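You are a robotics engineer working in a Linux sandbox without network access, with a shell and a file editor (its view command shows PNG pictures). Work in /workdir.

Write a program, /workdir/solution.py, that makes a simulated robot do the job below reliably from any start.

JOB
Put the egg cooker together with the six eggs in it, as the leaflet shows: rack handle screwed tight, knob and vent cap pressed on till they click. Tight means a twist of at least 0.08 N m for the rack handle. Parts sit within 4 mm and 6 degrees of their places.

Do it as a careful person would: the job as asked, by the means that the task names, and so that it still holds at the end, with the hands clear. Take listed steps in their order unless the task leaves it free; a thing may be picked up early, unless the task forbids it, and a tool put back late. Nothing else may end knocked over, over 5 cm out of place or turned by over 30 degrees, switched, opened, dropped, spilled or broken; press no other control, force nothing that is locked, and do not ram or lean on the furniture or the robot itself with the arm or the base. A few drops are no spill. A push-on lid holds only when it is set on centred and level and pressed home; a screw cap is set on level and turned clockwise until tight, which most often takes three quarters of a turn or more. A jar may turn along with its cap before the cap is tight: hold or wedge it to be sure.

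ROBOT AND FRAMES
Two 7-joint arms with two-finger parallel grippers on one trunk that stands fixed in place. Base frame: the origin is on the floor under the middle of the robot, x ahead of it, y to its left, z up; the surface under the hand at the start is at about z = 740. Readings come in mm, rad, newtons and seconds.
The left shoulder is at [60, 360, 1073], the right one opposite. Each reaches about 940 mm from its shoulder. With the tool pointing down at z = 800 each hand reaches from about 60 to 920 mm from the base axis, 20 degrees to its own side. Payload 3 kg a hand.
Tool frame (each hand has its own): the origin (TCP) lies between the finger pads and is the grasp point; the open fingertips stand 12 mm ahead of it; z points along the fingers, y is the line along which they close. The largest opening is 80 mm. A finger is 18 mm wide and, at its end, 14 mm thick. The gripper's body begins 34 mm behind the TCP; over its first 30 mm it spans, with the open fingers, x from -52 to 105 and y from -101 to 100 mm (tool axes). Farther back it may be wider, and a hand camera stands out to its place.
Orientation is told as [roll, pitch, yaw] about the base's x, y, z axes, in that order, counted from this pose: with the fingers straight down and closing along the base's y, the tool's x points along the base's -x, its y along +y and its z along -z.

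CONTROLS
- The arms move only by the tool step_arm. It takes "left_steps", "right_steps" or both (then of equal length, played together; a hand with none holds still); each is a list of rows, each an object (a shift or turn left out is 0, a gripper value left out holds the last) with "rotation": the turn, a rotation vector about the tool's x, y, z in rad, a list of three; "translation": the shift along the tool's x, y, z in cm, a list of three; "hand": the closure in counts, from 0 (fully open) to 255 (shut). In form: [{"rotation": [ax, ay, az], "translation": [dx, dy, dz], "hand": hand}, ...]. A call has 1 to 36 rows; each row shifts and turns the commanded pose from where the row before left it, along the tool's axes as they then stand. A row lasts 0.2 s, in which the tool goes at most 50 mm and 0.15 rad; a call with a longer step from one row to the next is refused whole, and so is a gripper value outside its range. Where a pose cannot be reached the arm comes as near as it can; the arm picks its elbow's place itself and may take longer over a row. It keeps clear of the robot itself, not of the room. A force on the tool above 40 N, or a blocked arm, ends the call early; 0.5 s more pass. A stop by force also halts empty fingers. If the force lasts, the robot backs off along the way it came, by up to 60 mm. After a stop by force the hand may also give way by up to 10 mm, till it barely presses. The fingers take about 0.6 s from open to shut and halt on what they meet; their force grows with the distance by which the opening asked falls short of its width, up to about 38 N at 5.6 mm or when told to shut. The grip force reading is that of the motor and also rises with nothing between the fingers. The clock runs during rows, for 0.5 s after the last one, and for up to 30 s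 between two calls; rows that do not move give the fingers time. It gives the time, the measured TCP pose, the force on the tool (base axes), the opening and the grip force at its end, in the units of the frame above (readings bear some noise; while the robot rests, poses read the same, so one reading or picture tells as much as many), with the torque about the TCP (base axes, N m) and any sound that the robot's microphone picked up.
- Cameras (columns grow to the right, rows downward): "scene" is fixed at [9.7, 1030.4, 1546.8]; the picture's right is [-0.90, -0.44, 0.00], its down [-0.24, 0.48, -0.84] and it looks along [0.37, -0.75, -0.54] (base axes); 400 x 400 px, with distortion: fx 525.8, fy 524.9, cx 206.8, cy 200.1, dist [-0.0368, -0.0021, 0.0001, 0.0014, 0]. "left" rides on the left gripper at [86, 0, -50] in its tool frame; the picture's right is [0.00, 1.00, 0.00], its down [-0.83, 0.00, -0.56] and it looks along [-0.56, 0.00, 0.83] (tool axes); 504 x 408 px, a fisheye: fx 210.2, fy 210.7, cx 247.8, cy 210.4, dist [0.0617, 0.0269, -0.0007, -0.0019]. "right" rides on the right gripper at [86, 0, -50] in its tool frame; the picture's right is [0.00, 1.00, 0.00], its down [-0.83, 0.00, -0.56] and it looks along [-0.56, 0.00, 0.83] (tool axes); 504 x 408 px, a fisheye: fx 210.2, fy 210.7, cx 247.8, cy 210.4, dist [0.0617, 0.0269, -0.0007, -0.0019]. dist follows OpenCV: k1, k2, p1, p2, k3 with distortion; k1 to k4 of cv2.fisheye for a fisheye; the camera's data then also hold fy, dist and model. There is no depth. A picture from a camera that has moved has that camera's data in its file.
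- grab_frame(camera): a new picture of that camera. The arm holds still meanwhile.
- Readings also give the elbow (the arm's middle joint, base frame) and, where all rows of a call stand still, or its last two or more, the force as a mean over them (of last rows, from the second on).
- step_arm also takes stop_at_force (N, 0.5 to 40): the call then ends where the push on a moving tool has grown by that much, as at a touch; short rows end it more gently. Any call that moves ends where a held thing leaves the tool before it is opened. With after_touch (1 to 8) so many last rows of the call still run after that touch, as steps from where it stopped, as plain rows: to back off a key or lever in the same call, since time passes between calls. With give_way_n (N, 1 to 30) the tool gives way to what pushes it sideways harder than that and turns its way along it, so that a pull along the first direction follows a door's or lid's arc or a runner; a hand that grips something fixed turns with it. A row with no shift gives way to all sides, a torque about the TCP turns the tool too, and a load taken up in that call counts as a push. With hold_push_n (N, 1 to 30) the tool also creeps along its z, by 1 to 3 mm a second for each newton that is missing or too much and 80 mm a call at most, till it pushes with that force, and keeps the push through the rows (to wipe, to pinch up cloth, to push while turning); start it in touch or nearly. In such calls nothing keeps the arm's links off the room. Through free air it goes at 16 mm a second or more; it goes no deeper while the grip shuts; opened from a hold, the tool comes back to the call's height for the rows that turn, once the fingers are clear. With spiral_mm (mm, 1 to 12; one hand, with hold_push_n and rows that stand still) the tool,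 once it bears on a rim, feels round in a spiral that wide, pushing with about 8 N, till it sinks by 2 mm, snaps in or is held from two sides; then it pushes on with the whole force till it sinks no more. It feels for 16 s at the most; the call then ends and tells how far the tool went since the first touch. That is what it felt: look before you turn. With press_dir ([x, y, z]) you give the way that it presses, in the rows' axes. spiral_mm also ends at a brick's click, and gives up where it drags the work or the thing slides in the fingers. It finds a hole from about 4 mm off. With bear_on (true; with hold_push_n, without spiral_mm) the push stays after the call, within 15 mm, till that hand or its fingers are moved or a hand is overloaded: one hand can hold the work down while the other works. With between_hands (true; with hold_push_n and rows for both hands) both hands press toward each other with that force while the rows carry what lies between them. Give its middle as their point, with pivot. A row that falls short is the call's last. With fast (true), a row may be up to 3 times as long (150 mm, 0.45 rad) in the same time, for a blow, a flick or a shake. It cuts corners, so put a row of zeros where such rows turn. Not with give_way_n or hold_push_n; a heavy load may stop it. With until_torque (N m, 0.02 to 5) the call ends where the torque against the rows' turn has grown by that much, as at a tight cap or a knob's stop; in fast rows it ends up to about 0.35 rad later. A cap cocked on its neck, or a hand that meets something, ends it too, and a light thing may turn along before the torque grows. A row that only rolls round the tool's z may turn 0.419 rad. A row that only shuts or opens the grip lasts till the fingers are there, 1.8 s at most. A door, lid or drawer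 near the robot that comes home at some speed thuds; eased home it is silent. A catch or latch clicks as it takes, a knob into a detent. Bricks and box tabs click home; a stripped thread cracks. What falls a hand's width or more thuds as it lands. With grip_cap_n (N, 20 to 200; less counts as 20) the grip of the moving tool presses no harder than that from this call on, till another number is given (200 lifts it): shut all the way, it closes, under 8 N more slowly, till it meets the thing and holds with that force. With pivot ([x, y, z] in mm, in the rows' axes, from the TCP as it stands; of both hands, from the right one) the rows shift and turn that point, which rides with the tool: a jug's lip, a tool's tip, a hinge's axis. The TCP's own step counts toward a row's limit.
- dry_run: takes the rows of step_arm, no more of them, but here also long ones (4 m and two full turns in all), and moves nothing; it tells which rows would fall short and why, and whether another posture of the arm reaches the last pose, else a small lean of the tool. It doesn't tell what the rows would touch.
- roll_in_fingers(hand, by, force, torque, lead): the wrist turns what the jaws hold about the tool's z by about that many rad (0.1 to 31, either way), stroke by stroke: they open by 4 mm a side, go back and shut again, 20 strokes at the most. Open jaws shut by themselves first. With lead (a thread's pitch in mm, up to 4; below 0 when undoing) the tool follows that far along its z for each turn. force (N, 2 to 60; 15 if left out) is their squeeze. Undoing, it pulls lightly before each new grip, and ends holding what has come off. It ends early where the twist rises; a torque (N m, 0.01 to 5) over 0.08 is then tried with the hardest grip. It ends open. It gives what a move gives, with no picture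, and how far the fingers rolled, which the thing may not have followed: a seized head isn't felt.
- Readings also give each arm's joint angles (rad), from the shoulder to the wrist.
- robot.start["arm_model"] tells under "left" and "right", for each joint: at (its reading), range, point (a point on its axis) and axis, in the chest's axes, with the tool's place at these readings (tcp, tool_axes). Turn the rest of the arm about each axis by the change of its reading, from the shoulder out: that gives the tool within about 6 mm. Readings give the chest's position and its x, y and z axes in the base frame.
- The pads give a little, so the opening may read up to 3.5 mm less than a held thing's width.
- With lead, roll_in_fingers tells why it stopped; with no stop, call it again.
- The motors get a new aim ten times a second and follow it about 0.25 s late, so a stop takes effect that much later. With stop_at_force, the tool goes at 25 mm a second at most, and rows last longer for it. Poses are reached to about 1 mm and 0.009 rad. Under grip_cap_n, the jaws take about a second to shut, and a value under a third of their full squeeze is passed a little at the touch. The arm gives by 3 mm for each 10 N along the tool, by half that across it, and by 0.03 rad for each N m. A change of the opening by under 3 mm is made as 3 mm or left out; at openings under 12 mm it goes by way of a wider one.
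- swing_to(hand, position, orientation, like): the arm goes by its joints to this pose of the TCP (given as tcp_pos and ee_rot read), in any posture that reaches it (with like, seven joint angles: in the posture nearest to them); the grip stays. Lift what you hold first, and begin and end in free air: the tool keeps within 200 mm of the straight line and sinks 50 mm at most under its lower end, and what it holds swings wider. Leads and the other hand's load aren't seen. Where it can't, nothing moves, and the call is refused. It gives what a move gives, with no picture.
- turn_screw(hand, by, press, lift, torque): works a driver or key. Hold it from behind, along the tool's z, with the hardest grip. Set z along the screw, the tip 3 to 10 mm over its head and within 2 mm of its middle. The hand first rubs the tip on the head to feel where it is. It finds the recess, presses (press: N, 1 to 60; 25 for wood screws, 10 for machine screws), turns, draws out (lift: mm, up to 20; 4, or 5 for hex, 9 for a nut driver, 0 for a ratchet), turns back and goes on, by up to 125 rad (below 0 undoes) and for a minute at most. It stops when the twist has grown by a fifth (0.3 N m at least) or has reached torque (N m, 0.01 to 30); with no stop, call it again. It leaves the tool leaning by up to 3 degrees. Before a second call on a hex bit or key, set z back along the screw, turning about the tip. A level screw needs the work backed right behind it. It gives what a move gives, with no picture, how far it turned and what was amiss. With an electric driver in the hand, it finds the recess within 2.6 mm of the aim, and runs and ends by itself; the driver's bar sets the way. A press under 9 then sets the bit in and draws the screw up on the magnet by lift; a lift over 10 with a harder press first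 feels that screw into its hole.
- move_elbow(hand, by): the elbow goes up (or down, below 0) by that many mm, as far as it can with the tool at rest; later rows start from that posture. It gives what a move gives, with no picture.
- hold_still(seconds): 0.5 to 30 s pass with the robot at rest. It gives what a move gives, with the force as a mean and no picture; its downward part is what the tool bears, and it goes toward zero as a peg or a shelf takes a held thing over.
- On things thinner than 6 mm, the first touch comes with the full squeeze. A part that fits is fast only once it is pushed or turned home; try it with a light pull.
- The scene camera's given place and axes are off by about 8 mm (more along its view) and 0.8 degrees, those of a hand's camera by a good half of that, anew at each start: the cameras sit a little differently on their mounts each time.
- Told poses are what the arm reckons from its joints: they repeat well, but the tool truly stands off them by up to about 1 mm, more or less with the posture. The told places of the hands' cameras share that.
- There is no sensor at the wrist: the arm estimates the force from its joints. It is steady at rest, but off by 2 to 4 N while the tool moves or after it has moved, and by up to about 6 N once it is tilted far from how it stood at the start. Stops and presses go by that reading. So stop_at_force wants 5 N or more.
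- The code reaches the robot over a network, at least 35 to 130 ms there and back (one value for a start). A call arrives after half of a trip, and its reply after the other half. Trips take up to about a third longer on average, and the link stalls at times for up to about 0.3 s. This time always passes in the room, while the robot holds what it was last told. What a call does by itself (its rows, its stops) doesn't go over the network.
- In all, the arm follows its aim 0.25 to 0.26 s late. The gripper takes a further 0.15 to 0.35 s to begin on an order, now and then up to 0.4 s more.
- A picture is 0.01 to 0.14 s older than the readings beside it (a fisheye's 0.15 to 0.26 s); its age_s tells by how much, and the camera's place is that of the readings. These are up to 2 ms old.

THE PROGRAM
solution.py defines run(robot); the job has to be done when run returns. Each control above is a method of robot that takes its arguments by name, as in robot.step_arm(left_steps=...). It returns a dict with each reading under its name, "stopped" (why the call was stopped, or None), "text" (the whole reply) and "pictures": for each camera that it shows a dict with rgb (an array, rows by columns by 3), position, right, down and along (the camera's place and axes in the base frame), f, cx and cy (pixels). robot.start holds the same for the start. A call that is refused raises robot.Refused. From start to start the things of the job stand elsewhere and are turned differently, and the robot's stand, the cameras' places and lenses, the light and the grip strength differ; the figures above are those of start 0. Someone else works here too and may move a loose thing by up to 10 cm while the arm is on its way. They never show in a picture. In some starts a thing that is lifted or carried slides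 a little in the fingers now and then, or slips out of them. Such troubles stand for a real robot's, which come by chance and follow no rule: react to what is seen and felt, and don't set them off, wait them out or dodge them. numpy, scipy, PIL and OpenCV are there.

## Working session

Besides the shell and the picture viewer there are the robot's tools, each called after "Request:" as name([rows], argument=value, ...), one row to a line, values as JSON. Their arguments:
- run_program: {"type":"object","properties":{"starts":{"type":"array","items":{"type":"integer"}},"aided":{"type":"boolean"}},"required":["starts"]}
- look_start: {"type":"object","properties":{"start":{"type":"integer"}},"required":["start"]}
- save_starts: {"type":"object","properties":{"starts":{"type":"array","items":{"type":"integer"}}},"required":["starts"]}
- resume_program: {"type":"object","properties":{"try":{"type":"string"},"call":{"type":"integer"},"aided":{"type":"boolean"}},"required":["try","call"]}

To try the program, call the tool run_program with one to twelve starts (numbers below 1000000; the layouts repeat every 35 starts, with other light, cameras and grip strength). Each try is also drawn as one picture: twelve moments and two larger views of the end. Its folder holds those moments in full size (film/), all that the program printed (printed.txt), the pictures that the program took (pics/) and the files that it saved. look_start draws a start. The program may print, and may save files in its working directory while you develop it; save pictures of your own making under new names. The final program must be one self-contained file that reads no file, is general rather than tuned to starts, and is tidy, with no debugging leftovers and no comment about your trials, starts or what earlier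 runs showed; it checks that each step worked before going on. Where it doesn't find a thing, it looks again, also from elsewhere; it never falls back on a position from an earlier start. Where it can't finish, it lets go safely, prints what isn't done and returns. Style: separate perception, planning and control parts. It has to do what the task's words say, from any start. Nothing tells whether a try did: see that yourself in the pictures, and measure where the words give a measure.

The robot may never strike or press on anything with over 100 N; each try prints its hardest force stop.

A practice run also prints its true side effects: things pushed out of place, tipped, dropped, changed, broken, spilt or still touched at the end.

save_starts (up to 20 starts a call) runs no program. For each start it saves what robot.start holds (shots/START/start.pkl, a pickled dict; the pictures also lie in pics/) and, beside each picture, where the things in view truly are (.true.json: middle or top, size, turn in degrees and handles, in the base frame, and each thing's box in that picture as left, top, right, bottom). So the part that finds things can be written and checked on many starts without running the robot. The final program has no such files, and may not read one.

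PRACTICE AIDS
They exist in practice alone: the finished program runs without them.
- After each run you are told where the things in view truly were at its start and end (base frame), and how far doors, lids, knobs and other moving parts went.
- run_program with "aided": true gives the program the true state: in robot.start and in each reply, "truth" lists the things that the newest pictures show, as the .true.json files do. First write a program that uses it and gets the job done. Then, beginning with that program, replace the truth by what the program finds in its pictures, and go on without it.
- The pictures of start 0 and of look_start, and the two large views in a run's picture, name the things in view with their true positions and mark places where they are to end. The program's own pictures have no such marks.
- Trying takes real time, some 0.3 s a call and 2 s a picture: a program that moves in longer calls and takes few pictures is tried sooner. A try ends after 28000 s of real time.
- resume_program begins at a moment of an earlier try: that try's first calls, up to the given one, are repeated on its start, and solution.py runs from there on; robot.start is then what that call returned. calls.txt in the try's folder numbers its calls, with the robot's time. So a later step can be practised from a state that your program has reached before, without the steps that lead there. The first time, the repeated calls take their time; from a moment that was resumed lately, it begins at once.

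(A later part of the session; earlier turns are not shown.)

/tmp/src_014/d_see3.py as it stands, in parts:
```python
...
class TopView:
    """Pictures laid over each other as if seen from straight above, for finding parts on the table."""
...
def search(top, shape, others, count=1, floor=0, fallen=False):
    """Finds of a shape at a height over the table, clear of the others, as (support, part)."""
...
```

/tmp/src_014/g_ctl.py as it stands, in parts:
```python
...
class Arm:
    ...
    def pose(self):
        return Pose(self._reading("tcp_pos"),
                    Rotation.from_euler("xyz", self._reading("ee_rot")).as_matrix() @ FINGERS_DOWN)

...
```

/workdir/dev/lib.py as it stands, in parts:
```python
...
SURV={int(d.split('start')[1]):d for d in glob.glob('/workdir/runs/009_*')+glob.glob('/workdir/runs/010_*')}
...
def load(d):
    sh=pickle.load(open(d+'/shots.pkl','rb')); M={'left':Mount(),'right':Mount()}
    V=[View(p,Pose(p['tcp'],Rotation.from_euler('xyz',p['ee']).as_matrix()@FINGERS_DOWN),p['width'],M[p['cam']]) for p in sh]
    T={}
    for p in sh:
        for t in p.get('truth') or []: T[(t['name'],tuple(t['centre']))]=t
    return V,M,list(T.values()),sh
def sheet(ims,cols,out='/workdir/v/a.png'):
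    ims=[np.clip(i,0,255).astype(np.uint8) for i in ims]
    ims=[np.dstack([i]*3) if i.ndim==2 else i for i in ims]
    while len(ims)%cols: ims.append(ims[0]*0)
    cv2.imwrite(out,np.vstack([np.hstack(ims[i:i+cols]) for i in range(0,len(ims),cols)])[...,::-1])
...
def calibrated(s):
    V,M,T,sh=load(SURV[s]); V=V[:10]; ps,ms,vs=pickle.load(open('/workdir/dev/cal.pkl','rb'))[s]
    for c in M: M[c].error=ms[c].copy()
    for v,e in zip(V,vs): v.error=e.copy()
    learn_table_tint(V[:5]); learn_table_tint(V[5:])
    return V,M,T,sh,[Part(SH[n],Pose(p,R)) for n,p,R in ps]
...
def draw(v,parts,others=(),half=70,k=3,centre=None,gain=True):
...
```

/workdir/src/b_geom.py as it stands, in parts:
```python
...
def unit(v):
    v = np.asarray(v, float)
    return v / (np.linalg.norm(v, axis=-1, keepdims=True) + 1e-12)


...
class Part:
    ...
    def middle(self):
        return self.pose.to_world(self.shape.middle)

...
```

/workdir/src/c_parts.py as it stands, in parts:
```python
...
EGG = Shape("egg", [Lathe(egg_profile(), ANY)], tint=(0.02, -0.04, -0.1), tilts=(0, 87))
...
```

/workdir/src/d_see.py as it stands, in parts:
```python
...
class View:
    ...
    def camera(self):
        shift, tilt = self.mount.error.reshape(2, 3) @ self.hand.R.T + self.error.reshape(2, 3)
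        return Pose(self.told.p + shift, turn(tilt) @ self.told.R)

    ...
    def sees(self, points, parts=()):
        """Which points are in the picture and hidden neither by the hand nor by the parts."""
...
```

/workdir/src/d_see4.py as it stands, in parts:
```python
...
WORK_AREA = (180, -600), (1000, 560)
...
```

```bash
cd /workdir && cat src/g_ctl.py src/h_job.py; cat dev/dbg.py dev/mk.sh
```

```text
# =============================================================================
# Control
# =============================================================================

class Trouble(Exception):
    """A step went otherwise than planned; the job looks again and tries anew."""


class Arm:
    """Moves one arm and keeps its newest readings."""

    FULL_OPENING = 80.2

    def __init__(self, robot, side):
        self.robot, self.side = robot, side
        self.kinematics = Kinematics(side, robot.start)
        self.mount = Mount()
        self.reply = robot.start
        self.rest = Pose([400, 520 * self.kinematics.sign, TABLE + 340], FINGERS_DOWN)

    def _reading(self, name):
        return self.reply[f"{self.side}_{name}"]

    @property
    def pose(self):
        return Pose(self._reading("tcp_pos"),
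                    Rotation.from_euler("xyz", self._reading("ee_rot")).as_matrix() @ FINGERS_DOWN)

    @property
    def opening(self):
        return self._reading("width")

    @property
    def joints(self):
        return np.array(self._reading("joint angles"))

    def call(self, control, **arguments):
        try:
            self.reply = getattr(self.robot, control)(**arguments)
        except self.robot.Refused as refusal:
            raise Trouble(f"the {self.side} arm refused a move: {refusal}") from refusal
        return self.reply

    def play(self, rows, **options):
        """Runs rows of step_arm; tells why they were stopped, or None."""
        for first in range(0, len(rows), 36):
            stopped = self.call("step_arm", **{f"{self.side}_steps": rows[first:first + 36]}, **options)["stopped"]
            if stopped:
                return stopped
        return None

    def rows(self, start, end, stride, arc=False):
        """Rows that lead from one pose to another, with at most stride mm in each."""
        way = [pose.p for pose in self.kinematics.between(start, end, np.linspace(0, 1, 9), arc)]
        length = 8 * np.linalg.norm(np.diff(way, axis=0), axis=1).max()
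        count = math.ceil(max(length / stride, self.kinematics.angle_between(start, end) / 0.135, 1))
        poses = [start] + self.kinematics.between(start, end, np.arange(1, count + 1) / count, arc)
        steps = [a.inverse() @ b for a, b in zip(poses, poses[1:])]
        return [{"translation": (step.p / 10).tolist(), "rotation": turn_vector(step.R).tolist()} for step in steps]

    def miss(self, pose):
        return np.linalg.norm(self.pose.p - pose.p)

    def height_over(self, pose):
        return self.pose.p[2] - pose.p[2]

    def counts(self, opening):
        return int(np.clip(round(255 * (1 - opening / self.FULL_OPENING)), 0, 255))

    def move(self, pose, stride=20, **options):
        """Goes straight to the pose and comes to rest; tells why it was stopped, or None."""
        return self.play(self.rows(self.pose, pose, stride) + [{}], **options)

    def hop(self, up, over, end, stride, opening=None):
        """Goes up, across and down; the fingers go to the opening on the way across."""
        rise = self.rows(self.pose, up, 25) + [{}] if self.miss(up) > 1 else []
        across = self.rows(up, over, stride, arc=True)
        if opening is not None:
            across[0]["hand"] = self.counts(opening)
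        fall = [{}] + self.rows(over, end, 25) if over.p[2] - end.p[2] > 1 else []
        stopped = self.play(rise + across + fall + [{}])
        if not stopped and 2 < self.miss(end) < 15:
            stopped = self.move(end)
        if stopped or self.miss(end) > 5:
            raise Trouble(stopped or f"the {self.side} arm fell short")

    def settle(self, pose):
        """Corrects what the last move has left of the way to the pose."""
        for _ in range(3):
            if self.miss(pose) < 0.7 or self.move(pose):
                return

    def feel_to(self, pose, stride, force):
        """Goes to the pose unless something is in the way; tells whether it got there."""
        for _ in range(3):
            before = self.pose
            if not self.move(pose, stride, stop_at_force=force):
                return True
            if self.miss(before) < 2:
                break
        return False

    def touch_down(self, pose):
        """Goes down slowly till it meets something, which it expects at the pose; tells how high over that it is."""
        for _ in range(2):
            self.move(pose.raised(-5), 1.5, stop_at_force=5)
            if self.height_over(pose) < 2:
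                break
        return self.height_over(pose)

    def press(self, force, spiral=None):
        """Pushes straight down, feeling round for a hole first if a spiral is given; tells whether it clicked."""
        options = {"spiral_mm": spiral} if spiral else {}
        self.play([{}] * 6, hold_push_n=force, press_dir=(self.pose.R.T @ -UP).tolist(), **options)
        return any(sound in str(self.reply.get("heard")) for sound in ("snap", "click"))

    def roll(self, angle, torque):
        """Screws what is between the fingers; tells how far they rolled and whether the torque was reached."""
        rolled = 0
        while rolled < abs(angle) - 1:
            reply = self.call("roll_in_fingers", hand=self.side, by=math.copysign(min(abs(angle) - rolled, 30), angle),
                              force=15, torque=torque, lead=math.copysign(1.0, angle))
            rolled += abs(reply["fingers rolled"])
            if reply["stopped"] or abs(reply["fingers rolled"]) < 1:
                break
        return rolled, "torque" in str(self.reply["stopped"])

    @property
    def twisted(self):
        """Whether the elbow has drifted far from where the planning takes it to be."""
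        return abs(self.joints[2]) > 1.0

    def untwist(self):
        """Swings the arm, at its place of rest, into the posture with the elbow up."""
        self.call("swing_to", hand=self.side, position=self.rest.p.tolist(), orientation=[0, 0, 0],
                  like=self.kinematics.solve(self.rest).tolist())

    def set_opening(self, opening, **options):
        self.play([{"hand": self.counts(opening)}], **options)

    def look(self):
        picture = self.robot.grab_frame(camera=self.side)["pictures"][self.side]
        return View(picture, self.pose, self.opening, self.mount)


# =============================================================================
# The job
# =============================================================================

# Where the left hand's camera surveys the table from: x, y, height, yaw and pitch in degrees.
SURVEY = [(360, 340, 340, 0, 15), (660, 340, 385, -70, 15), (630, 120, 385, -10, 8),
          (520, 230, 385, -150, 10), (360, 70, 340, 40, 15)]
TIGHT = 0.15  # N m, for the rack handle


def camera_at(place, yaw, pitch):
    """The hand's pose that puts its camera at the place."""
    R = hand_turn(yaw, pitch)
    return Pose(np.asarray(place, float) - R @ CAMERA, R)


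class Load:
    """A part between the fingers."""

    def __init__(self, part, pick, hand):
        self.part, self.grip, self.origin = part, pick.grip, part.pose
        self.in_hand = hand.inverse() @ part.pose
        self.in_hand.p[1] -= self.in_hand.to_world(UP * self.grip.heights[0])[1]


class Job:
    def __init__(self, robot):
        self.arms = [Arm(robot, "left"), Arm(robot, "right")]
        self.scene = Scene()
        self.seats = leaflet_steps()
        self.strategy = Strategy(self.scene, self.seats)
        self.load = None
        self.doubts = []

    def misgive(self, place, message, lost=None):
        """A picture that belies what is known is a trouble, unless a look after the same doubt has borne that out."""
        if not any(said == message and np.linalg.norm(place - where) < 6 for said, where in self.doubts):
            self.doubts.append((message, place))
            if lost:
                self.forget(lost)
            raise Trouble(message)

    def forget(self, part):
        """Takes it that the part has to be found anew."""
        self.scene.parts.remove(part)
        for seat in self.seats:
            if seat.part is part:
                seat.part, seat.done = None, False

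    # -- getting about

    def travel(self, pose, opening=None):
        """Takes the working hand, with what it holds, over everything to the pose."""
        arm, load = self.arm, self.load
        skins = [hand_skin(arm.opening), hand_skin(opening or arm.opening), WRIST_SKIN]
        if load:
            skins.append(load.in_hand.to_world(load.part.shape.skin))
        terrain = Terrain(self.scene.others(load and load.part))
        up, over = route(arm.kinematics, arm.pose, pose, np.concatenate(skins), terrain)
        arm.hop(up, over, pose, 36 if load else 48, opening)

    def use(self, arm):
        """Makes the arm the working one; the other gets out of the way."""
        for other in sorted(self.arms, key=lambda other: other is arm):
            self.arm = other
            if other.twisted or other is not arm and other.miss(other.rest) > 20:
                self.travel(other.rest)
                if other.twisted:
                    other.untwist()

    # -- finding things

    def overview(self, shift=0):
        """Pictures of the whole table, from both hands."""
        views = []
        for arm in self.arms:
            self.use(arm)
            sign = arm.kinematics.sign
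            for x, y, height, yaw, pitch in SURVEY:
                place = (x - shift, sign * (y + shift), TABLE + height)
                self.travel(camera_at(place, math.radians(sign * yaw), math.radians(pitch)), 80)
                views.append(arm.look())
        return views

    def look_closer(self, place, height=270, arm=None):
        """Two pictures of a place from above, from different sides."""
        def effort(arm):
            return abs(np.linalg.norm((place - arm.kinematics.shoulder)[:2]) - 450) - 100 * (arm is self.arm)

        self.use(arm or min(self.arms, key=effort))
        kinematics, views = self.arm.kinematics, []
        terrain = Terrain(self.scene.parts)
        for side in (-0.8, 0.8):
            yaw = kinematics.bearing(place) + side
            for back in range(80, 320, 30):
                pose = camera_at(place * (1, 1, 0) + UP * (TABLE + height) - about_z(yaw)[:, 0] * back, yaw, 0.1)
                pose = pose.raised(max(0, 25 + terrain.lack(pose.to_world(hand_skin(80)))))
                if kinematics.reach(pose) is not None:
                    self.travel(pose, 80)
                    views.append(self.arm.look())
                    break
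        return views

    def find_missing(self, views, fallen):
        """Adds missing parts that the pictures show, with a closer look where they leave a doubt."""
        hints = self.scene.complete(views, SURE, fallen)
        for hint in hints:
            views += self.look_closer(hint)
        if hints:
            self.scene.complete(views, LIKELY, fallen)

    def survey(self):
        """Finds all parts, and learns the cameras' mounts and where the table is free."""
        scene, views = self.scene, []
        for shift in (0, 40):
            views += self.overview(shift)
            scene.calibrate(views)
            if scene.parts:
                scene.add_leaflet(views)
                self.find_missing(views, fallen=shift > 0)
            if not scene.missing():
                break
        if not scene.of(BASE):
            raise Trouble("the cooker's base is nowhere to be seen")
        scene.refine(views)
        cells = np.dstack(np.mgrid[:Terrain.SIZE[0]:2, :Terrain.SIZE[1]:2]) * Terrain.CELL + Terrain.CORNER
        scene.table, scene.clutter = (np.kron(mask, np.ones((2, 2), bool))
                                      for mask in map_table(views, scene.parts, cells))
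        self.seats[0].part, self.seats[0].done = scene.of(BASE)[0], True

    def look_again(self, place):
        """Brings the scene up to date round a place, and farther off if something is missing then."""
        self.arm.move(self.arm.pose.raised(max(0, TABLE + 160 - self.arm.pose.p[2])))
        for look in (lambda: self.look_closer(place), self.overview):
            views = look()
            self.scene.review(views)
            self.find_missing(views, fallen=True)
            if not self.scene.missing():
                break

    def look_over_cooker(self, height, arm=None):
        top = self.scene.stack()[-1]
        views = self.look_closer(top.middle, top.middle[2] - TABLE + height, arm)
        self.scene.follow_cooker(views)
        return views

    def sits_right(self, views, seat):
        """Measures a part in its seat; tells whether it sits right, or None if it is hidden."""
        self.scene.move(seat.part, seat.shape.alike_near(seat.goal, seat.part.pose))
        seen = self.scene.locate(views, seat.part, doubt(2, 0.05), 6)
        return seen and seat.holds(seat.part)

    def inspect(self, seats, arm=None):
        """Looks at the parts in these seats; any that two looks don't find sitting right has to be set in anew."""
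        for height in (210, 170):
            views = self.look_over_cooker(height, arm)
            seats = [seat for seat in seats if self.sits_right(views, seat) is False]
            if not seats:
                return
        for seat in seats:
            self.forget(seat.part)
        raise Trouble(f"the {seats[0].shape.name} doesn't sit right")

    def inspect_loose(self, arm=None):
        """Inspects all that only lies in its seat, and that nothing covers yet."""
        top = self.scene.stack()[-1]
        self.inspect([seat for seat in self.seats if seat.part and not seat.fastens and not seat.shape.decks
                      and seat.part.on in (top, self.seats[0].part)], arm)

    # -- taking

    def reach_for(self, part, pick):
        """Brings the open fingers round the part, with a last look just before they get there."""
        arm = self.arm
        top = part.pose.to_world(part.shape.skin)[:, 2].max()
        tips = pick.hand.to_world(hand_skin(pick.grip.wide))[:, 2].min()
        self.travel(pick.hand.raised(top + 10 - tips), pick.grip.wide)
        if not self.scene.locate([arm.look()], part, sliding(part.shape, 3, 0.3)):
            self.misgive(part.middle, f"the {part.shape.name} isn't where it was", lost=part)
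        hand = part.shape.alike_near(part.pose, pick.part_pose) @ pick.grasp
        if np.linalg.norm(hand.p - pick.hand.p) > max(pick.clearance, 4):
            raise Trouble(f"the {part.shape.name} has shifted")
        arm.settle(hand.raised(top + 6 - tips))
        if not arm.feel_to(hand, 5, 8):
            arm.move(arm.pose.raised(30))
            raise Trouble(f"the hand met something on its way to the {part.shape.name}")

    def take(self, part, pick):
        arm, grip = self.arm, pick.grip
        self.reach_for(part, pick)
        arm.set_opening(0, grip_cap_n=grip.force)
        if abs(arm.opening - grip.width + 1) > 3.5:
            self.open_and_rise(max(grip.wide, arm.opening + 8))
            raise Trouble(f"the fingers missed the {part.shape.name}")
        self.load = Load(part, pick, arm.pose)
        arm.move(arm.pose.raised(15), 5)
        self.check_hold()

    def check_hold(self):
        if self.arm.opening < self.load.grip.width - 8:
            part, self.load = self.load.part, None
            self.forget(part)
            raise Trouble(f"the {part.shape.name} slipped out of the fingers")

    # -- setting down

    def measure_load(self, view):
        """Sees how the held part lies in the fingers now; tells whether the picture shows it there."""
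        load, axes = self.load, view.hand.R
        load.part.pose = view.hand @ load.in_hand
        # An egg's outline hardly tells how it is tilted toward the camera.
        slide = doubt((1.5, 0.5, 1.5), (0.03, 0.005, 0.02) if load.part.shape is EGG else (0.01, 0.06, 0.02), axes)
        seen = (self.scene.locate([view], load.part, slide, 0)
                or self.scene.locate([view], load.part, 3 * slide, 12, axes.T[::2]))
        load.in_hand = view.hand.inverse() @ load.part.pose
        return seen is not False

    def aim(self, place, seat=None):
        """Holds the part just over the place, looks, and tells the hand's pose that sets it down there."""
        arm, load, part = self.arm, self.load, self.load.part
        entry = seat.entry if seat else 0
        # An egg has to pass the head of the rack handle.
        aside = seat.goal.R @ unit(seat.local.p * (1, 1, 0)) * 6 if seat and part.shape is EGG else 0
        for _ in range(2):
            self.travel(place.hand.raised(entry + 25).shifted(aside))
            self.check_hold()
            view = arm.look()
            if not self.measure_load(view) and seat:
                self.misgive(load.origin.p, f"the {part.shape.name} doesn't lie in the fingers as it should")
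            if seat and self.scene.locate([view], seat.on.part, sliding(seat.on.shape, 1.5, 0.5), 5) is False:
                self.misgive(seat.goal.p, f"the {seat.on.shape.name} isn't where it was")
            goal = seat.goal if seat else place.part_pose
            planned = part.shape.alike_near(goal, place.part_pose) @ place.grasp
            hand = part.shape.alike_near(goal, part.pose) @ load.in_hand.inverse()
            if np.linalg.norm(hand.p - planned.p) < max(4, place.clearance - 2) and hand.angle_to(planned) < 0.1:
                break
            planner = Planner(part, self.scene.others(part), self.scene.clutter)
            _, place = planner.best(arm.kinematics, planner.places(load.in_hand.inverse(), load.grip, goal), hand)
            log('  replanned', place and place.clearance)  #DEV
            if place is None:
                raise Trouble(f"the {part.shape.name} can't be set down as it lies in the fingers")
            hand = place.hand
        arm.move(hand.raised(entry + 6), 10)
        arm.settle(hand.raised(entry + 6))
        return hand

    def open_and_rise(self, opening):
        self.arm.set_opening(min(opening, 80))
        self.arm.move(self.arm.pose.raised(20), 5)
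        self.arm.move(self.arm.pose.raised(25))

    def let_go(self):
        """Opens the fingers and rises; tells whether the part is seen where it was set down."""
        load, self.load = self.load, None
        load.part.pose = self.arm.pose @ load.in_hand
        self.open_and_rise(load.grip.loose)
        return self.scene.locate([self.arm.look()], load.part, doubt(1.5, 0.04), 0)

    def set_aside(self, place):
        """Sets the held part down on the table."""
        part = self.load.part
        height = self.arm.touch_down(self.aim(place))
        log('  touch', round(height, 1))  #DEV
        self.check_hold()
        seen = self.let_go()
        part.pose = part.shape.settled(part.pose, place.part_pose)
        if not seen:
            raise Trouble(f"the {part.shape.name} didn't stay where it was set down")

    def insert(self, seat, place):
        """Brings the held part into its seat; tells whether it clicked."""
        arm = self.arm
        for attempt in range(3):
            hand = self.aim(place, seat)
            height, clicked = arm.touch_down(hand), False
            log('  touch', round(height, 1))  #DEV
            if seat.press or seat.shape is HANDLE or attempt and height > seat.entry / 2:
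                clicked = arm.press(seat.press or 8, spiral=3 + attempt)
                log('  pressed', clicked, (arm.pose.p - hand.p).round(1))  #DEV
            self.check_hold()
            if clicked or arm.height_over(hand) < seat.entry / 2:
                return clicked or seat.press > 0 and arm.press(30)
        raise Trouble(f"the {seat.shape.name} doesn't go into its seat")

    def fill(self, seat, place):
        part = self.load.part
        clicked = self.insert(seat, place)
        seen = self.let_go()
        log('SEATED', seat.shape.name, seen, seat.goal.to_local(part.middle).round(1) - part.shape.middle, round(np.degrees((seat.goal.inverse() @ part.pose).tilt), 1), 'q3', self.arm.joints[2])  #DEV
        seat.part, part.on = part, seat.on.part
        if not clicked and not (seen and seat.holds(part)):
            self.inspect([seat], self.arm)
        seat.done = clicked or not seat.fastens

    # -- making fast

    def over_axis(self, part, height):
        """The hand's pose with the fingers straight down on the part's axis, and the wrist in mid range."""
        kinematics = self.arm.kinematics
        return Pose(part.pose.to_world(UP * height),
                    hand_turn(kinematics.bearing(part.pose.p) - kinematics.sign * math.pi / 4))

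    def push_home(self, seat):
        """Presses a part that hasn't clicked yet from above, with shut fingers."""
        arm, part = self.arm, seat.part
        hand = self.over_axis(part, part.shape.height + 12)
        self.travel(hand.raised(10), 1)
        arm.touch_down(hand)
        clicked = arm.press(30)
        sunk = arm.height_over(self.over_axis(Part(seat.shape, seat.goal), part.shape.height + 12)) < 1.5
        arm.move(arm.pose.raised(30))
        if not clicked and not sunk:
            raise Trouble(f"the {part.shape.name} doesn't click home")

    def screw(self, seat):
        """Turns the handle till it is tight; one that binds at once is eased and turned on anew."""
        arm, part = self.arm, seat.part
        self.scene.move(part, seat.goal.raised(3))
        self.reach_for(part, Stop(self.over_axis(part, 37), part.pose, GRIPS[HANDLE], 6))
        rolled, tight = arm.roll(50, TIGHT)
        log('  roll', rolled, tight, arm.pose.p, arm.reply.get('heard'))  #DEV
        if tight and rolled < 8:
            arm.roll(-rolled - 2, 2 * TIGHT)
            rolled, tight = arm.roll(50, TIGHT)
        self.open_and_rise(GRIPS[HANDLE].wide)
        if not tight:
            self.forget(part)
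            raise Trouble("the rack handle doesn't get tight")
        views = [arm.look()]
        self.scene.follow_cooker(views)
        if not self.sits_right(views, seat):
            self.misgive(seat.goal.p, "the rack handle doesn't look screwed home")

    # -- the order of work

    def step(self):
        """Does the next thing that is to be done."""
        seat = next(seat for seat in self.seats if not seat.done)
        if seat.part:
            (self.screw if seat.shape is HANDLE else self.push_home)(seat)
            seat.done = True
            return
        move = self.strategy.next_move({arm: 1.0 * (arm is self.arm) for arm in self.arms})
        if move is None:
            raise Trouble(f"there is no way to bring the {seat.shape.name} to its seat")
        log('plan', move.part.shape.name, 'seat' if move.seat else 'SHIFT', move.arm.side, round(move.merit, 1), [(s.clearance, s.hand.p.round(), round(np.degrees(np.arccos(np.clip(-s.hand.axis[2],-1,1)))), round(np.degrees(move.arm.kinematics.split(s.hand)[1]))) for s in (move.pick, move.place)])  #DEV
        if move.seat and seat.shape.decks:
            self.inspect_loose(move.arm)
        self.use(move.arm)
        self.take(move.part, move.pick)
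        if move.seat:
            self.fill(move.seat, move.place)
        else:
            self.set_aside(move.place)

    def put_back(self):
        """Frees the hand after a trouble: what it still holds goes back to where it came from."""
        if self.load:
            self.check_hold()
            load = self.load
            self.set_aside(Stop(load.origin @ load.in_hand.inverse(), load.origin, load.grip, 0))

    def work(self):
        """Goes through the steps; after a trouble it frees the hand, looks again and goes on."""
        self.survey()
        troubles, unsure = 0, None
        while True:
            try:
                if unsure is not None:
                    self.put_back()
                    self.look_again(unsure)
                    unsure = None
                while not all(seat.done for seat in self.seats):
                    self.step()
                self.inspect_loose()
                return
            except Trouble as trouble:
                log('TROUBLE', trouble)  #DEV
                troubles, unsure = troubles + 1, self.arm.pose.p
                if troubles > 12:
                    raise

    def withdraw(self):
        """Sets down what is still held and takes both hands out of the way."""
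        for action in (self.put_back, lambda: self.use(None)):
            try:
                action()
            except Trouble as trouble:
                print(f"While withdrawing: {trouble}.")


def run(robot):
    job = Job(robot)
    try:
        job.work()
    except Trouble as trouble:
        undone = dict.fromkeys(seat.shape.name for seat in job.seats[1:] if not seat.done)
        print(f"Stopped: {trouble}. Not done: {', '.join(undone)}.")
    job.withdraw()

import pickle as _pk, time as _tm
class Spy:
    """Logs each call and keeps each picture."""
    def __init__(s,robot):
        s._r=robot; s.start=robot.start; s.Refused=robot.Refused; s.f=open('log.txt','w'); s.n=0; s.shots=[]; s.last=dict(robot.start); s.tag=''
    def log(s,*a): print(*a,file=s.f,flush=True)
    def __getattr__(s,name):
        def f(**k):
            s.n+=1
            try: r=getattr(s._r,name)(**k)
            except Exception as e:
                s.log('#%d'%s.n,name,'EXC',e); raise
            if name=='grab_frame':
                c=k['camera']; p=dict(r['pictures'][c]); p.update(cam=c,tag=s.tag,call=s.n,truth=r.get('truth'),t=s.last['time_s'])
                if c!='scene': p.update(tcp=s.last[c+'_tcp_pos'],ee=s.last[c+'_ee_rot'],width=s.last[c+'_width'],joints=s.last[c+'_joint angles'])
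                s.shots.append(p); s.log('#%d'%s.n,'shot',len(s.shots)-1,c,s.tag)
            elif name=='dry_run': s.log('#%d'%s.n,'dry',r['text'])
            else:
                s.last=r; h=k.get('hand') or ('left' if 'left_steps' in k else 'right' if 'right_steps' in k else getattr(s,'h','left')); s.h=h
                o={a:b for a,b in k.items() if not a.endswith('_steps') and a!='hand'}
                ex=[(a,b) for a,b in r.items() if a not in ('text','truth','pictures','stopped','time_s','arm_model') and not a.startswith(('left_','right_','chest')) and 'joints allow' not in a and not a.startswith('stopped in')]
                s.log('#%d'%s.n,name[:4],h[0],len(k.get(h+'_steps',[])),o or '','t%.1f'%r['time_s'],r[h+'_tcp_pos'],[round(float(np.degrees(a)),1) for a in r[h+'_ee_rot']],'F',r[h+'_ft_force'],'w',r[h+'_width'],'g',r[h+'_gripper_force'],(r['stopped'] or '').replace('; the commanded pose now lies on the row\'s line, as far along as the tool got','').replace('the force on the tool changed by as much as was asked','touch'),ex or '')
            return r
        return f
    def save(s): _pk.dump(s.shots,open('shots.pkl','wb'))

_SPY=None; _LOCS=[]
_vi=View.__init__
def _vinit(s,*a):
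    _vi(s,*a); s.idx=len(_SPY.shots)-1
View.__init__=_vinit
_loc=Scene.locate
def _locate(s,views,part,*a,**k):
    _LOCS.append(dict(views=[(v.idx,v.mount.error.copy(),v.mount.table_tint.copy()) for v in views],parts=[(p.shape.name,p.pose.p,p.pose.R) for p in s.parts],i=s.parts.index(part),a=a,k=k))
    return _loc(s,views,part,*a,**k)
Scene.locate=_locate
def log(*a):
    if _SPY: _SPY.log('>',*a)
_run=run
def run(robot):
    global _SPY
    np.set_printoptions(precision=2,suppress=True,linewidth=200,legacy='1.25')
    _SPY=Spy(robot)
    try: _run(_SPY)
    except Exception:
        import traceback; _SPY.log(traceback.format_exc()); print(traceback.format_exc()[-300:])
    finally: _SPY.save(); _pk.dump(_LOCS,open('locs.pkl','wb'))
#!/bin/bash
# mk.sh extra files -> solution.py
cd /workdir; cat src/[a-h]_*.py "$@" > solution.py; python3 -c "import ast;ast.parse(open('solution.py').read())"
```

```bash
cd /workdir && cat dev/t.py dev/lib.py dev/t3.py; ls dev runs | head -120; cat dev/see.py dev/seat.py
```

```text
exec(open('/workdir/dev/lib.py').read())
res={}; L=[]
log=lambda *a:L.append(a)
for s in (eval(sys.argv[2]) if len(sys.argv)>2 else sorted(SURV))[int(sys.argv[1])::2]:
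    V,M,T,sh=load(SURV[s]); V=V[:10]; t=time.time(); L.clear(); sc=Scene(); sc.calibrate(V); n=len(sc.parts); sc.add_leaflet(V); sc.complete(V,0.2,False); P=sc.parts
    T=list({(t_['name'],tuple(t_['centre'])):t_ for p in sh[:10] for t_ in p['truth']}.values())
    sc.refine(V)
    err=[(t_['name'][-4:],round(float(min(np.linalg.norm(p.middle-t_['centre']) for p in P)),1)) for t_ in T if 'base' not in t_['name']]
    ez=[round(min(P,key=lambda p:np.linalg.norm(p.middle-t_['centre'])).middle[2]-t_['centre'][2],1) for t_ in T if 'fresh' in t_['name']]
    print(s,'%.0fs'%(time.time()-t),n,'leaf',[(float(a),b[:2]) for a,b in L[0][1][:1]],' '.join('%s%.2f%s'%(l[1][-3:],l[2],'L'*bool(l[4]>.1)) for l in L[1:] if l[2]<.6 or l[4]>.1),[e for e in err if e[1]>2.5],'ez',np.array(ez),flush=True)
    res[s]=([(p.shape.name,p.pose.p,p.pose.R) for p in P],{c:m.error for c,m in M.items()},[v.error for v in V])
pickle.dump(res,open('/tmp/res%s.pkl'%sys.argv[1],'wb'))
import glob,pickle,sys,time,os
for f in sorted(glob.glob('/workdir/src/[a-h]*_*.py')): exec(compile(open(f).read(),f,'exec'))
np.set_printoptions(precision=2,suppress=True,linewidth=170)
log=lambda *a:None
SURV={int(d.split('start')[1]):d for d in glob.glob('/workdir/runs/009_*')+glob.glob('/workdir/runs/010_*')}
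SURV.update({int(d.split('start')[1]):d for d in glob.glob('/workdir/runs/013_*')+glob.glob('/workdir/runs/014_*') if int(d.split('start')[1]) not in SURV})
def load(d):
    sh=pickle.load(open(d+'/shots.pkl','rb')); M={'left':Mount(),'right':Mount()}
    V=[View(p,Pose(p['tcp'],Rotation.from_euler('xyz',p['ee']).as_matrix()@FINGERS_DOWN),p['width'],M[p['cam']]) for p in sh]
    T={}
    for p in sh:
        for t in p.get('truth') or []: T[(t['name'],tuple(t['centre']))]=t
    return V,M,list(T.values()),sh
def sheet(ims,cols,out='/workdir/v/a.png'):
    ims=[np.clip(i,0,255).astype(np.uint8) for i in ims]
    ims=[np.dstack([i]*3) if i.ndim==2 else i for i in ims]
    while len(ims)%cols: ims.append(ims[0]*0)
    cv2.imwrite(out,np.vstack([np.hstack(ims[i:i+cols]) for i in range(0,len(ims),cols)])[...,::-1])
def resting(shape,tilt):
    R=turn([0,tilt,0]); pts=(shape.skin-shape.middle)@R.T
    return Pose(-R@shape.middle-UP*pts[:,2].min(),R)
def true_parts(T):
    P=[]
    for t in T:
        n=t['name']; x,y,z=t['centre']; yaw=np.radians(t['yaw']+90)
        S={'egg cooker base':BASE,'egg rack':RACK,'upper tier':TIER,'cooker lid':LID,'poaching cup':CUP,'water beaker':BEAKER,'fresh egg':EGG,'rack handle':HANDLE}.get(n)
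        if S is None or t['tilt']>5: continue
        p=Pose.flat(x,y,t['foot_top_z'][0],yaw)
        if S is BASE: p=p@Pose([32.5,0,0])
        P.append(Part(S,p))
    return P
SH={s.name:s for s in (BASE,RACK,TIER,LID,CUP,KNOB,CAP,BEAKER,EGG,HANDLE,LEAFLET)}
def calibrated(s):
    V,M,T,sh=load(SURV[s]); V=V[:10]; ps,ms,vs=pickle.load(open('/workdir/dev/cal.pkl','rb'))[s]
    for c in M: M[c].error=ms[c].copy()
    for v,e in zip(V,vs): v.error=e.copy()
    learn_table_tint(V[:5]); learn_table_tint(V[5:])
    return V,M,T,sh,[Part(SH[n],Pose(p,R)) for n,p,R in ps]
class A: 
    def __init__(s,side,st): s.side=side; s.kinematics=Kinematics(side,st)
def world(s):
    V,M,T,sh,P=calibrated(s); st=pickle.load(open(f'/workdir/shots/{s}/start.pkl','rb')); arms={A('left',st):0,A('right',st):0}
    f='/workdir/dev/clut%d.pkl'%s
    if not os.path.exists(f):
        cells=np.dstack(np.mgrid[0:800:2,0:1000:2])*1.5+Terrain.CORNER; pickle.dump(map_table(V,P,cells),open(f,'wb'))
    bare,cl=(np.kron(m,np.ones((2,2),bool)) for m in pickle.load(open(f,'rb')))
    by=lambda S:[p for p in P if p.shape is S]; B=by(BASE)[0].pose
    steps=[(by(KNOB)[0],[*SHAFT,29]),(by(BEAKER)[0],[*WELL,14]),(by(RACK)[0],[0,0,40]),(by(HANDLE)[0],[0,0,90])]
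    steps+=[(e,[*h,45.5]) for e,h in zip(by(EGG),EGG_HOLES)]+[(by(TIER)[0],[0,0,47.6])]+[(c,[*h,122.6]) for c,h in zip(by(CUP),CUP_HOLES)]+[(by(LID)[0],[0,0,135.6]),(by(CAP)[0],[0,0,206])]
    return P,bare,cl,arms,[(p,B@Pose(g)) for p,g in steps]
lean=lambda st:np.degrees(np.arccos(-st.hand.axis[2]))
def brief(r): return 'NONE' if r is None else '%s c%.0f/%.0f l%.0f/%.0f'%(r[1].side[0],r[2].clearance,r[3].clearance,lean(r[2]),lean(r[3]))
def locs(d):
    """Recorded locate calls of a run: (views, part, others, record, shot)."""
    V,M,T,sh=load(d); out=[]
    for L in pickle.load(open(d+'/locs.pkl','rb')):
        vs=[]
        for i,e,t in L['views']:
            v=V[i]; v.mount=Mount(); v.mount.error=e; v.mount.table_tint=t; v.clear=v._clear_pixels(); vs.append(v)
        P=[Part(SH[n],Pose(p,R)) for n,p,R in L['parts']]; p=P[L['i']]
        out.append((vs,p,[q for q in P if q is not p],L,sh[L['views'][-1][0]]))
    return out
def draw(v,parts,others=(),half=70,k=3,centre=None,gain=True):
    c=v.project(parts[0].middle if centre is None else centre); M=np.float32([[k,0,k*(half-c[0])],[0,k,k*(half-c[1])]])
    im=cv2.warpAffine(v.image,M,(2*half*k,2*half*k),flags=cv2.INTER_CUBIC)
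    if gain: im=255*(im.clip(0)/max(np.percentile(im,97),40))**0.8
    im=np.ascontiguousarray(im.clip(0,255).astype(np.uint8))
    for p in parts:
        m=EdgeMatch(v,p,others,2)
        if m.count:
            for q,w,s in zip(m.pixels,m.weights(1.5),m.share): cv2.circle(im,tuple(np.round((q-c+half)*k).astype(int)),1,(0,255,0) if w>0.4*s else (255,0,0),-1)
    return im
def recal(d):
    """New mounts for an old run."""
    f=d+'/mounts.pkl'
    if not os.path.exists(f):
        V,M,T,sh=load(d); V=V[:10]; s=int(d.split('start')[1]); ps,ms,vs=pickle.load(open('/workdir/dev/cal.pkl','rb'))[s]
        for c in M: M[c].error=ms[c].copy()
        sc=Scene(); sc.parts=[Part(SH[n],Pose(p,R)) for n,p,R in ps]; sc.refine(V); sc.refine(V); pickle.dump({c:m.error for c,m in M.items()},open(f,'wb'))
    return pickle.load(open(f,'rb'))
def relocs(d):
    m=recal(d); out=locs(d); sh=pickle.load(open(d+'/shots.pkl','rb'))
    for vs,p,o,L,_ in out:
        for v,(i,e,t) in zip(vs,L['views']): v.mount.error=m[sh[i]['cam']].copy(); v.old=e
    return out
exec(open('/workdir/dev/lib.py').read())
def br(m): return 'NONE' if m is None else '%s c%.1f/%.1f l%.0f/%.0f'%(m.arm.side[0],m.pick.clearance,m.place.clearance,lean(m.pick),lean(m.place))
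for s in eval(sys.argv[1]):
    P,bare,cl,arms,steps=world(s); sc=Scene(); sc.parts=P; sc.table=bare; sc.clutter=cl; t0=time.time(); o=[]
    seats=leaflet_steps(); seats[0].part=sc.of(BASE)[0]; st=Strategy(sc,seats); last=None; tm=0
    while not all(x.part for x in seats):
        t1=time.time(); m=st.next_move({a:1.0*(a is last) for a in arms}); tm=max(tm,time.time()-t1)
        if m is None: o.append('STUCK at '+next(x for x in seats if not x.part).shape.name); break
        last=m.arm
        if m.seat:
            if m.clearance<3: o.append('['+m.part.shape.name[-6:]+' '+br(m)+']')
            m.part.pose=m.seat.goal; m.seat.part=m.part; m.part.on=m.seat.on.part
        else:
            o.append('%s%s %s %s->%s;'%(m.part.shape.name[-6:],'E' if m.pick.grip.by_ends else '',br(m),m.part.middle[:2].round(),m.place.part_pose.to_world(m.part.shape.middle).round())); m.part.pose=m.place.part_pose
    print(s,'%.0fs max %.0fs'%(time.time()-t0,tm),' '.join(o),flush=True)
dev:
cal.pkl
cal_old.pkl
cam.py
clut0.pkl
clut1.pkl
clut10.pkl
clut11.pkl
clut12.pkl
clut13.pkl
clut14.pkl
clut19.pkl
clut2.pkl
clut22.pkl
clut3.pkl
clut4.pkl
clut5.pkl
clut6.pkl
clut7.pkl
clut8.pkl
clut9.pkl
dbg.py
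dims.pkl
dims.py
e0.py
e1.py
e2.py
e3.py
e4.py
eggs.py
elb.py
f1.py
f2.py
f3.py
f4.py
f5.py
f6.py
f7.py
f8.py
h1.py
h2.py
h3.py
hm.py
k1.py
k2.py
lib.py
m1.py
m2.py
m3.py
m4.py
mk.sh
mont.py
mv.py
odd.py
seat.py
see.py
sh.py
shapes_dev.py
slide.py
t.py
t10.py
t11.py
t12.py
t13.py
t2.py
t3.py
t4.py
t5.py
t6.py
t7.py
t8.py
t9.py
tab.py
x_desc.py
xlib.py

runs:
003_start0
004_start0
005_start0
006_start0
007_start0
008_start0
009_start1
009_start19
009_start2
009_start3
010_start0
010_start10
010_start11
010_start12
010_start13
010_start14
010_start4
010_start5
010_start6
010_start7
010_start8
010_start9
011_start12
011_start2
011_start5
012_start1
012_start10
012_start11
012_start12
012_start2
012_start5
013_start0
013_start1
013_start11
013_start19
013_start6
014_start15
014_start16
014_start17
014_start18
014_start20
014_start21
014_start22
exec(open('/workdir/dev/lib.py').read())
# see.py half k cols run:shot[:nth] ...
half,k,cols=map(int,sys.argv[1:4]); ims=[]; cache={}
for a in sys.argv[4:]:
    r,s,*n=a.split(':'); d='/workdir/runs/'+r.replace('_','_start')
    if d not in cache: cache[d]=locs(d)
    vs,p,o,L,sh=[c for c in cache[d] if c[3]['views'][-1][0]==int(s)][int(n[0]) if n else 0]
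    im=draw(vs[-1],[p],o,half=half,k=k); cv2.putText(im,a,(3,14),0,.5,(255,255,0),1); ims.append(im)
sheet(ims,cols)
import pickle,glob,re,sys,numpy as np
# last known truth (tilt, z) of every thing from the hand pictures
for d in sorted(glob.glob(sys.argv[1])):
    S=pickle.load(open(d+'/shots.pkl','rb')); last={}
    for i,s in enumerate(S):
        for t in s.get('truth') or []:
            if t['centre'][2]>795 or 'knob' in t['name'] or 'beaker' in t['name']:
                c=np.array(t['centre']); k=next((k for k in last if k[0]==t['name'] and np.linalg.norm(np.array(last[k]['centre'])[:2]-c[:2])<12),(t['name'],i,len(last)))
                last[k]=dict(t,i=i)
    base=[t for s in S for t in s.get('truth') or [] if 'rack' in t['name'] and 'handle' not in t['name']][-1]['centre']
    o={}
    for t in last.values():
        if np.linalg.norm(np.array(t['centre'])[:2]-base[:2])<135 and t['centre'][2]<960 and not ('fresh' in t['name'] and t['centre'][2]>820): o.setdefault(t['name'].split()[-1],[]).append('%s'%t['tilt']+('@%.0f'%t['centre'][2] if 'handle' in t['name'] else ''))
    print(d[5:],' '.join(k+':'+','.join(v) for k,v in o.items()))
```

```bash
cd /workdir && export OMP_NUM_THREADS=1 && (python3 dev/t.py 0 > /tmp/t0.txt 2>&1 & python3 dev/t.py 1 > /tmp/t1.txt 2>&1; wait; cat /tmp/t0.txt /tmp/t1.txt)
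```

```text
0 31s 8 leaf [(0.81, array([871.,  28.]))] dle0.69L egg0.58 [] ez [-0.9 -1.6  0.1 -1.  -0.8 -1.2]
2 31s 8 leaf [(0.83, array([919., -22.]))] ker0.48 dle0.73L egg0.36 [('rack', 3.1), (' egg', 7.4)] ez [-1.2 -1.  -1.5 -0.6 -1.2 -7.2]
4 30s 8 leaf [(0.89, array([911., -93.]))] ker0.51 dle0.74L [] ez [-0.7 -1.2  0.1 -2.   0.2 -1. ]
6 29s 8 leaf [(0.78, array([1001.,  -53.]))] dle0.77L [] ez [-0.6  0.2 -0.8 -0.7 -0.7  0.2]
8 30s 8 leaf [(0.88, array([991.,  86.]))]  [] ez [-1.4 -0.4 -1.3 -1.  -1.4 -0.6]
10 30s 8 leaf [(0.89, array([927., -80.]))] egg0.51 [(' egg', 7.5)] ez [-1.  -0.6 -0.9 -6.3 -1.8 -2.2]
12 31s 8 leaf [(0.76, array([920.,  -2.]))] egg0.53 [] ez [-1.6 -0.6 -1.5 -1.7 -1.  -1.8]
14 32s 8 leaf [(0.87, array([ 903., -114.]))] dle0.77L egg0.57 [(' egg', 2.8)] ez [-0.5 -1.9 -1.3 -0.9 -2.2 -2.3]
16 31s 8 leaf [(0.83, array([ 866., -105.]))] dle0.75L [(' egg', 2.8), (' egg', 2.9)] ez [-1.7 -2.7 -1.3 -2.6 -0.3 -1.2]
18 29s 8 leaf [(0.77, array([976.,  91.]))] dle0.72L [] ez [-1.2 -0.7 -0.5 -0.6 -0.8 -0.7]
20 30s 8 leaf [(0.81, array([952., -51.]))] ker0.55 [] ez [-1.3 -0.4 -1.1 -1.3 -0.4 -0.4]
22 28s 8 leaf [(0.79, array([1003.,  -48.]))] ker0.39 dle0.79L [] ez [-1.2  0.3 -0.4  0.3  0.1  0.1]
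1 30s 8 leaf [(0.81, array([804.,  77.]))] ker0.56 [('tier', 2.6)] ez [-1.5 -1.7 -1.3 -1.6  0.2 -1.5]
3 31s 8 leaf [(0.8, array([946.,  35.]))] dle0.77L [(' egg', 2.6)] ez [-2.5 -2.2 -1.5 -2.2 -0.4 -0.9]
5 31s 8 leaf [(0.75, array([980., -56.]))] dle0.76L [] ez [-1.8 -0.9 -0.6 -0.8 -0.2 -0.2]
7 31s 8 leaf [(0.88, array([969.,  11.]))] dle0.71L [] ez [-1.3 -0.1 -2.  -1.5 -0.8 -0.5]
9 29s 8 leaf [(0.9, array([1019.,  -47.]))] dle0.73L [] ez [-1.1 -0.8 -1.1 -0.7 -1.1 -0.1]
11 30s 8 leaf [(0.86, array([968.,   9.]))]  [] ez [-0.5 -0.8 -1.  -1.1 -0.5 -1. ]
13 30s 8 leaf [(0.7, array([ 961., -161.]))] ker0.56 dle0.79L [(' egg', 2.7)] ez [-1.1 -1.1 -0.7 -0.6 -0.4 -0.4]
15 30s 8 leaf [(0.86, array([966., -44.]))] dle0.77L [] ez [-2.  -1.4 -0.6 -0.9  0.4 -0.8]
17 31s 8 leaf [(0.82, array([909.,  12.]))] ker0.56 [] ez [-1.7 -0.8 -1.  -0.2  1.1 -0.9]
19 30s 8 leaf [(0.82, array([874., -15.]))] dle0.69L egg0.57 [(' egg', 6.7)] ez [-1.5 -1.8 -0.7 -1.9 -1.1  6.6]
21 31s 8 leaf [(0.79, array([832., -26.]))] dle0.68L egg0.59 [] ez [-1.3 -1.4 -0.7 -2.1  1.1 -1.3]
23 29s 8 leaf [(0.87, array([937.,  20.]))] ker0.54 dle0.75L [] ez [-0.5 -0.8 -0.8 -1.3  0.7 -1.5]
```

```bash
cd /workdir && export OMP_NUM_THREADS=1 && python3 - <<'E'
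import pickle
r={**pickle.load(open('/tmp/res0.pkl','rb')),**pickle.load(open('/tmp/res1.pkl','rb'))}
pickle.dump(r,open('dev/cal.pkl','wb'))
E
cat > dev/q1.py <<'E'
exec(open('/workdir/dev/lib.py').read())
ims=[]
for s in (2,10,19):
    V,M,T,sh,P=calibrated(s)
    T=list({(t_['name'],tuple(t_['centre'])):t_ for p in sh[:10] for t_ in p['truth']}.values())
    for t in T:
        if 'fresh' in t['name']:
            p=min(P,key=lambda p:np.linalg.norm(p.middle-t['centre']))
            if np.linalg.norm(p.middle-t['centre'])>4:
                print(s,t,p.middle,p.pose.tilt)
                vs=[v for v in V if v.sees(p.middle[None])[0]]
                vs.sort(key=lambda v:-unit(v.camera.p-p.middle)[2])
                for v in vs[:4]: ims.append(draw(v,[p],[q for q in P if q is not p],half=35,k=4))
sheet(ims,4)
E
python3 dev/q1.py
```

```text
2 {'name': 'fresh egg', 'centre': [776.0, -180.0, 768.0], 'size': [43.0, 43.0, 56.0], 'yaw': -151.0, 'tilt': 0, 'foot_top_z': [740.0, 796.0]} [ 777.38 -178.87  760.82] 0.0
10 {'name': 'fresh egg', 'centre': [760.0, -295.0, 768.0], 'size': [43.0, 43.0, 56.0], 'yaw': 8.0, 'tilt': 0, 'foot_top_z': [740.0, 796.0]} [ 764.08 -295.59  761.72] 0.0
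19 {'name': 'fresh egg', 'centre': [465.0, -431.0, 761.0], 'size': [43.0, 43.0, 56.0], 'yaw': 5.0, 'tilt': 87, 'foot_top_z': [734.0, 789.0]} [ 464.17 -430.9   767.6 ] 0.0
```

View /workdir/v/a.png

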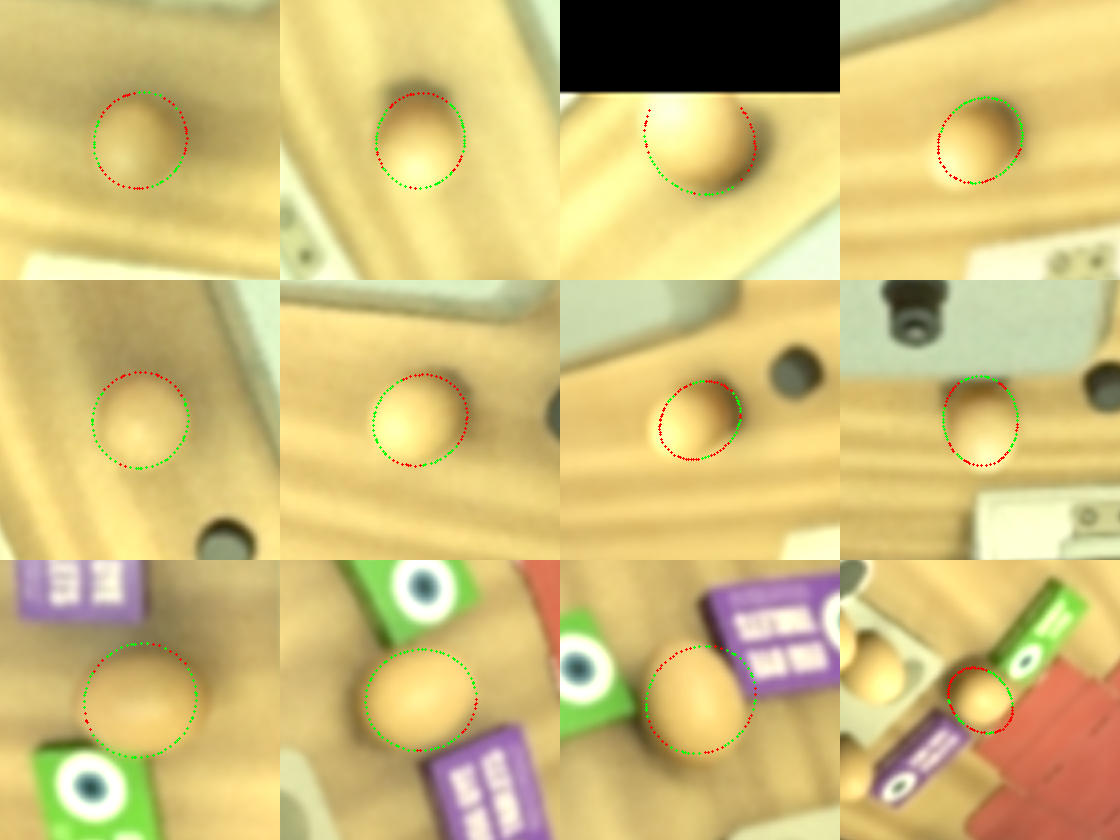

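```bash
cd /workdir && export OMP_NUM_THREADS=1 && cat > dev/q2.py <<'E'
exec(open('/workdir/dev/lib.py').read())
for s in sorted(SURV)[int(sys.argv[1])::2]:
    V,M,T,sh,P=calibrated(s)
    T=list({(t_['name'],tuple(t_['centre'])):t_ for p in sh[:10] for t_ in p['truth']}.values())
    E=[t for t in T if 'fresh' in t['name'] and t['centre'][2]<770]
    if not E: continue
    O=[p for p in P if p.shape is not EGG]
    top=TopView(V,*WORK_AREA,2.5); F=search(top,EGG,O,6)
    for t in E:
        print(s,t['centre'],t['tilt'],[(round(float(sc),2),round(p.pose.tilt,1),(p.middle-t['centre']).round(1).tolist()) for sc,p in F if np.linalg.norm(p.middle-t['centre'])<20])
E
(python3 dev/q2.py 0 > /tmp/t0.txt 2>&1 & python3 dev/q2.py 1 > /tmp/t1.txt 2>&1; wait; cat /tmp/t0.txt /tmp/t1.txt)
```

```text
0 [523.0, -288.0, 768.0] 0 [(0.65, 0.0, [1.0, -0.2, -1.2]), (0.3, 1.5, [0.2, -0.5, -7.4])]
0 [325.0, -234.0, 768.0] 0 [(0.68, 0.0, [0.9, -0.7, 0.3]), (0.32, 1.5, [0.1, -1.8, -9.2])]
0 [510.0, -363.0, 768.0] 0 [(0.61, 0.0, [1.0, -0.2, -1.0]), (0.44, 1.5, [-2.0, -2.5, -5.6])]
2 [776.0, -180.0, 768.0] 0 [(0.35, 0.0, [0.6, 0.4, -2.1]), (0.17, 1.5, [0.3, -1.1, -11.3])]
6 [489.0, -167.0, 768.0] 0 [(0.77, 0.0, [0.8, -1.1, -0.5]), (0.49, 1.5, [4.9, 1.9, -1.3])]
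6 [555.0, -156.0, 768.0] 0 [(0.65, 0.0, [1.3, -0.8, -0.9]), (0.45, 1.5, [-0.2, -7.1, -5.9])]
8 [581.0, -104.0, 768.0] 0 [(0.69, 0.0, [0.8, -0.3, -0.4]), (0.39, 1.5, [0.7, -2.9, -7.6])]
10 [654.0, -63.0, 768.0] 0 [(0.59, 0.0, [-0.2, 0.2, -0.9]), (0.36, 1.5, [2.2, -1.8, -10.9])]
10 [760.0, -295.0, 768.0] 0 [(0.51, 0.0, [4.1, -0.5, -4.5]), (0.46, 1.5, [0.4, 0.7, -7.4])]
12 [666.0, -71.0, 768.0] 0 [(0.53, 0.0, [-0.7, 0.8, -1.6]), (0.41, 1.5, [-0.8, -0.9, -9.8])]
14 [375.0, -237.0, 768.0] 0 [(0.68, 0.0, [0.7, -0.5, -0.5]), (0.4, 1.5, [0.2, -5.7, -4.9])]
14 [758.0, -181.0, 768.0] 0 [(0.56, 0.0, [0.1, -1.2, -0.8]), (0.4, 1.5, [-2.5, -3.2, -4.7])]
14 [772.0, -283.0, 768.0] 0 [(0.66, 0.0, [0.1, 0.6, -1.9]), (0.31, 1.5, [-2.1, -2.9, -6.6])]
18 [437.0, -100.0, 768.0] 0 [(0.62, 0.0, [0.4, -0.8, -0.5]), (0.11, 1.5, [2.0, -2.7, -7.8])]
1 [359.0, -309.0, 768.0] 0 [(0.69, 0.0, [0.5, -0.3, -1.3]), (0.34, 1.5, [2.8, 3.6, -1.1])]
1 [247.0, -286.0, 768.0] 0 [(0.73, 0.0, [1.8, -0.6, 0.2]), (0.42, 1.5, [0.0, -0.3, -3.1])]
11 [399.0, -146.0, 768.0] 0 [(0.74, 0.0, [1.6, 0.2, -0.6]), (0.43, 1.5, [1.9, 0.3, -6.4])]
11 [416.0, -304.0, 768.0] 0 [(0.68, 0.0, [0.9, -0.2, -0.5]), (0.43, 1.5, [-2.7, -3.1, -2.3])]
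15 [401.0, -468.0, 768.0] 0 [(0.66, 0.0, [1.4, 0.4, 0.4])]
17 [499.0, -112.0, 768.0] 0 [(0.64, 0.0, [0.5, -0.9, -0.5]), (0.47, 1.5, [-1.2, -5.0, -5.2])]
17 [348.0, -297.0, 768.0] 0 [(0.73, 0.0, [1.4, -0.4, 1.1]), (0.39, 1.5, [0.8, -3.6, -4.9])]
19 [465.0, -431.0, 761.0] 87 [(0.59, 0.0, [-0.5, 0.2, 6.8]), (0.53, 1.5, [0.3, -1.6, -0.6])]
21 [288.0, -117.0, 768.0] 0 [(0.59, 0.0, [1.1, -0.4, -1.2]), (0.27, 1.5, [-4.0, -3.0, -5.2])]
21 [253.0, -280.0, 768.0] 0 [(0.75, 0.0, [2.0, -0.4, 1.0]), (0.34, 1.5, [0.4, -3.6, -5.9])]
23 [673.0, 64.0, 768.0] 0 [(0.64, 0.0, [0.3, -1.1, -0.7]), (0.48, 1.5, [2.2, 0.0, -10.0])]
23 [347.0, -296.0, 768.0] 0 [(0.77, 0.0, [1.2, 0.5, 0.7]), (0.36, 1.5, [1.0, -2.3, -6.8])]
```

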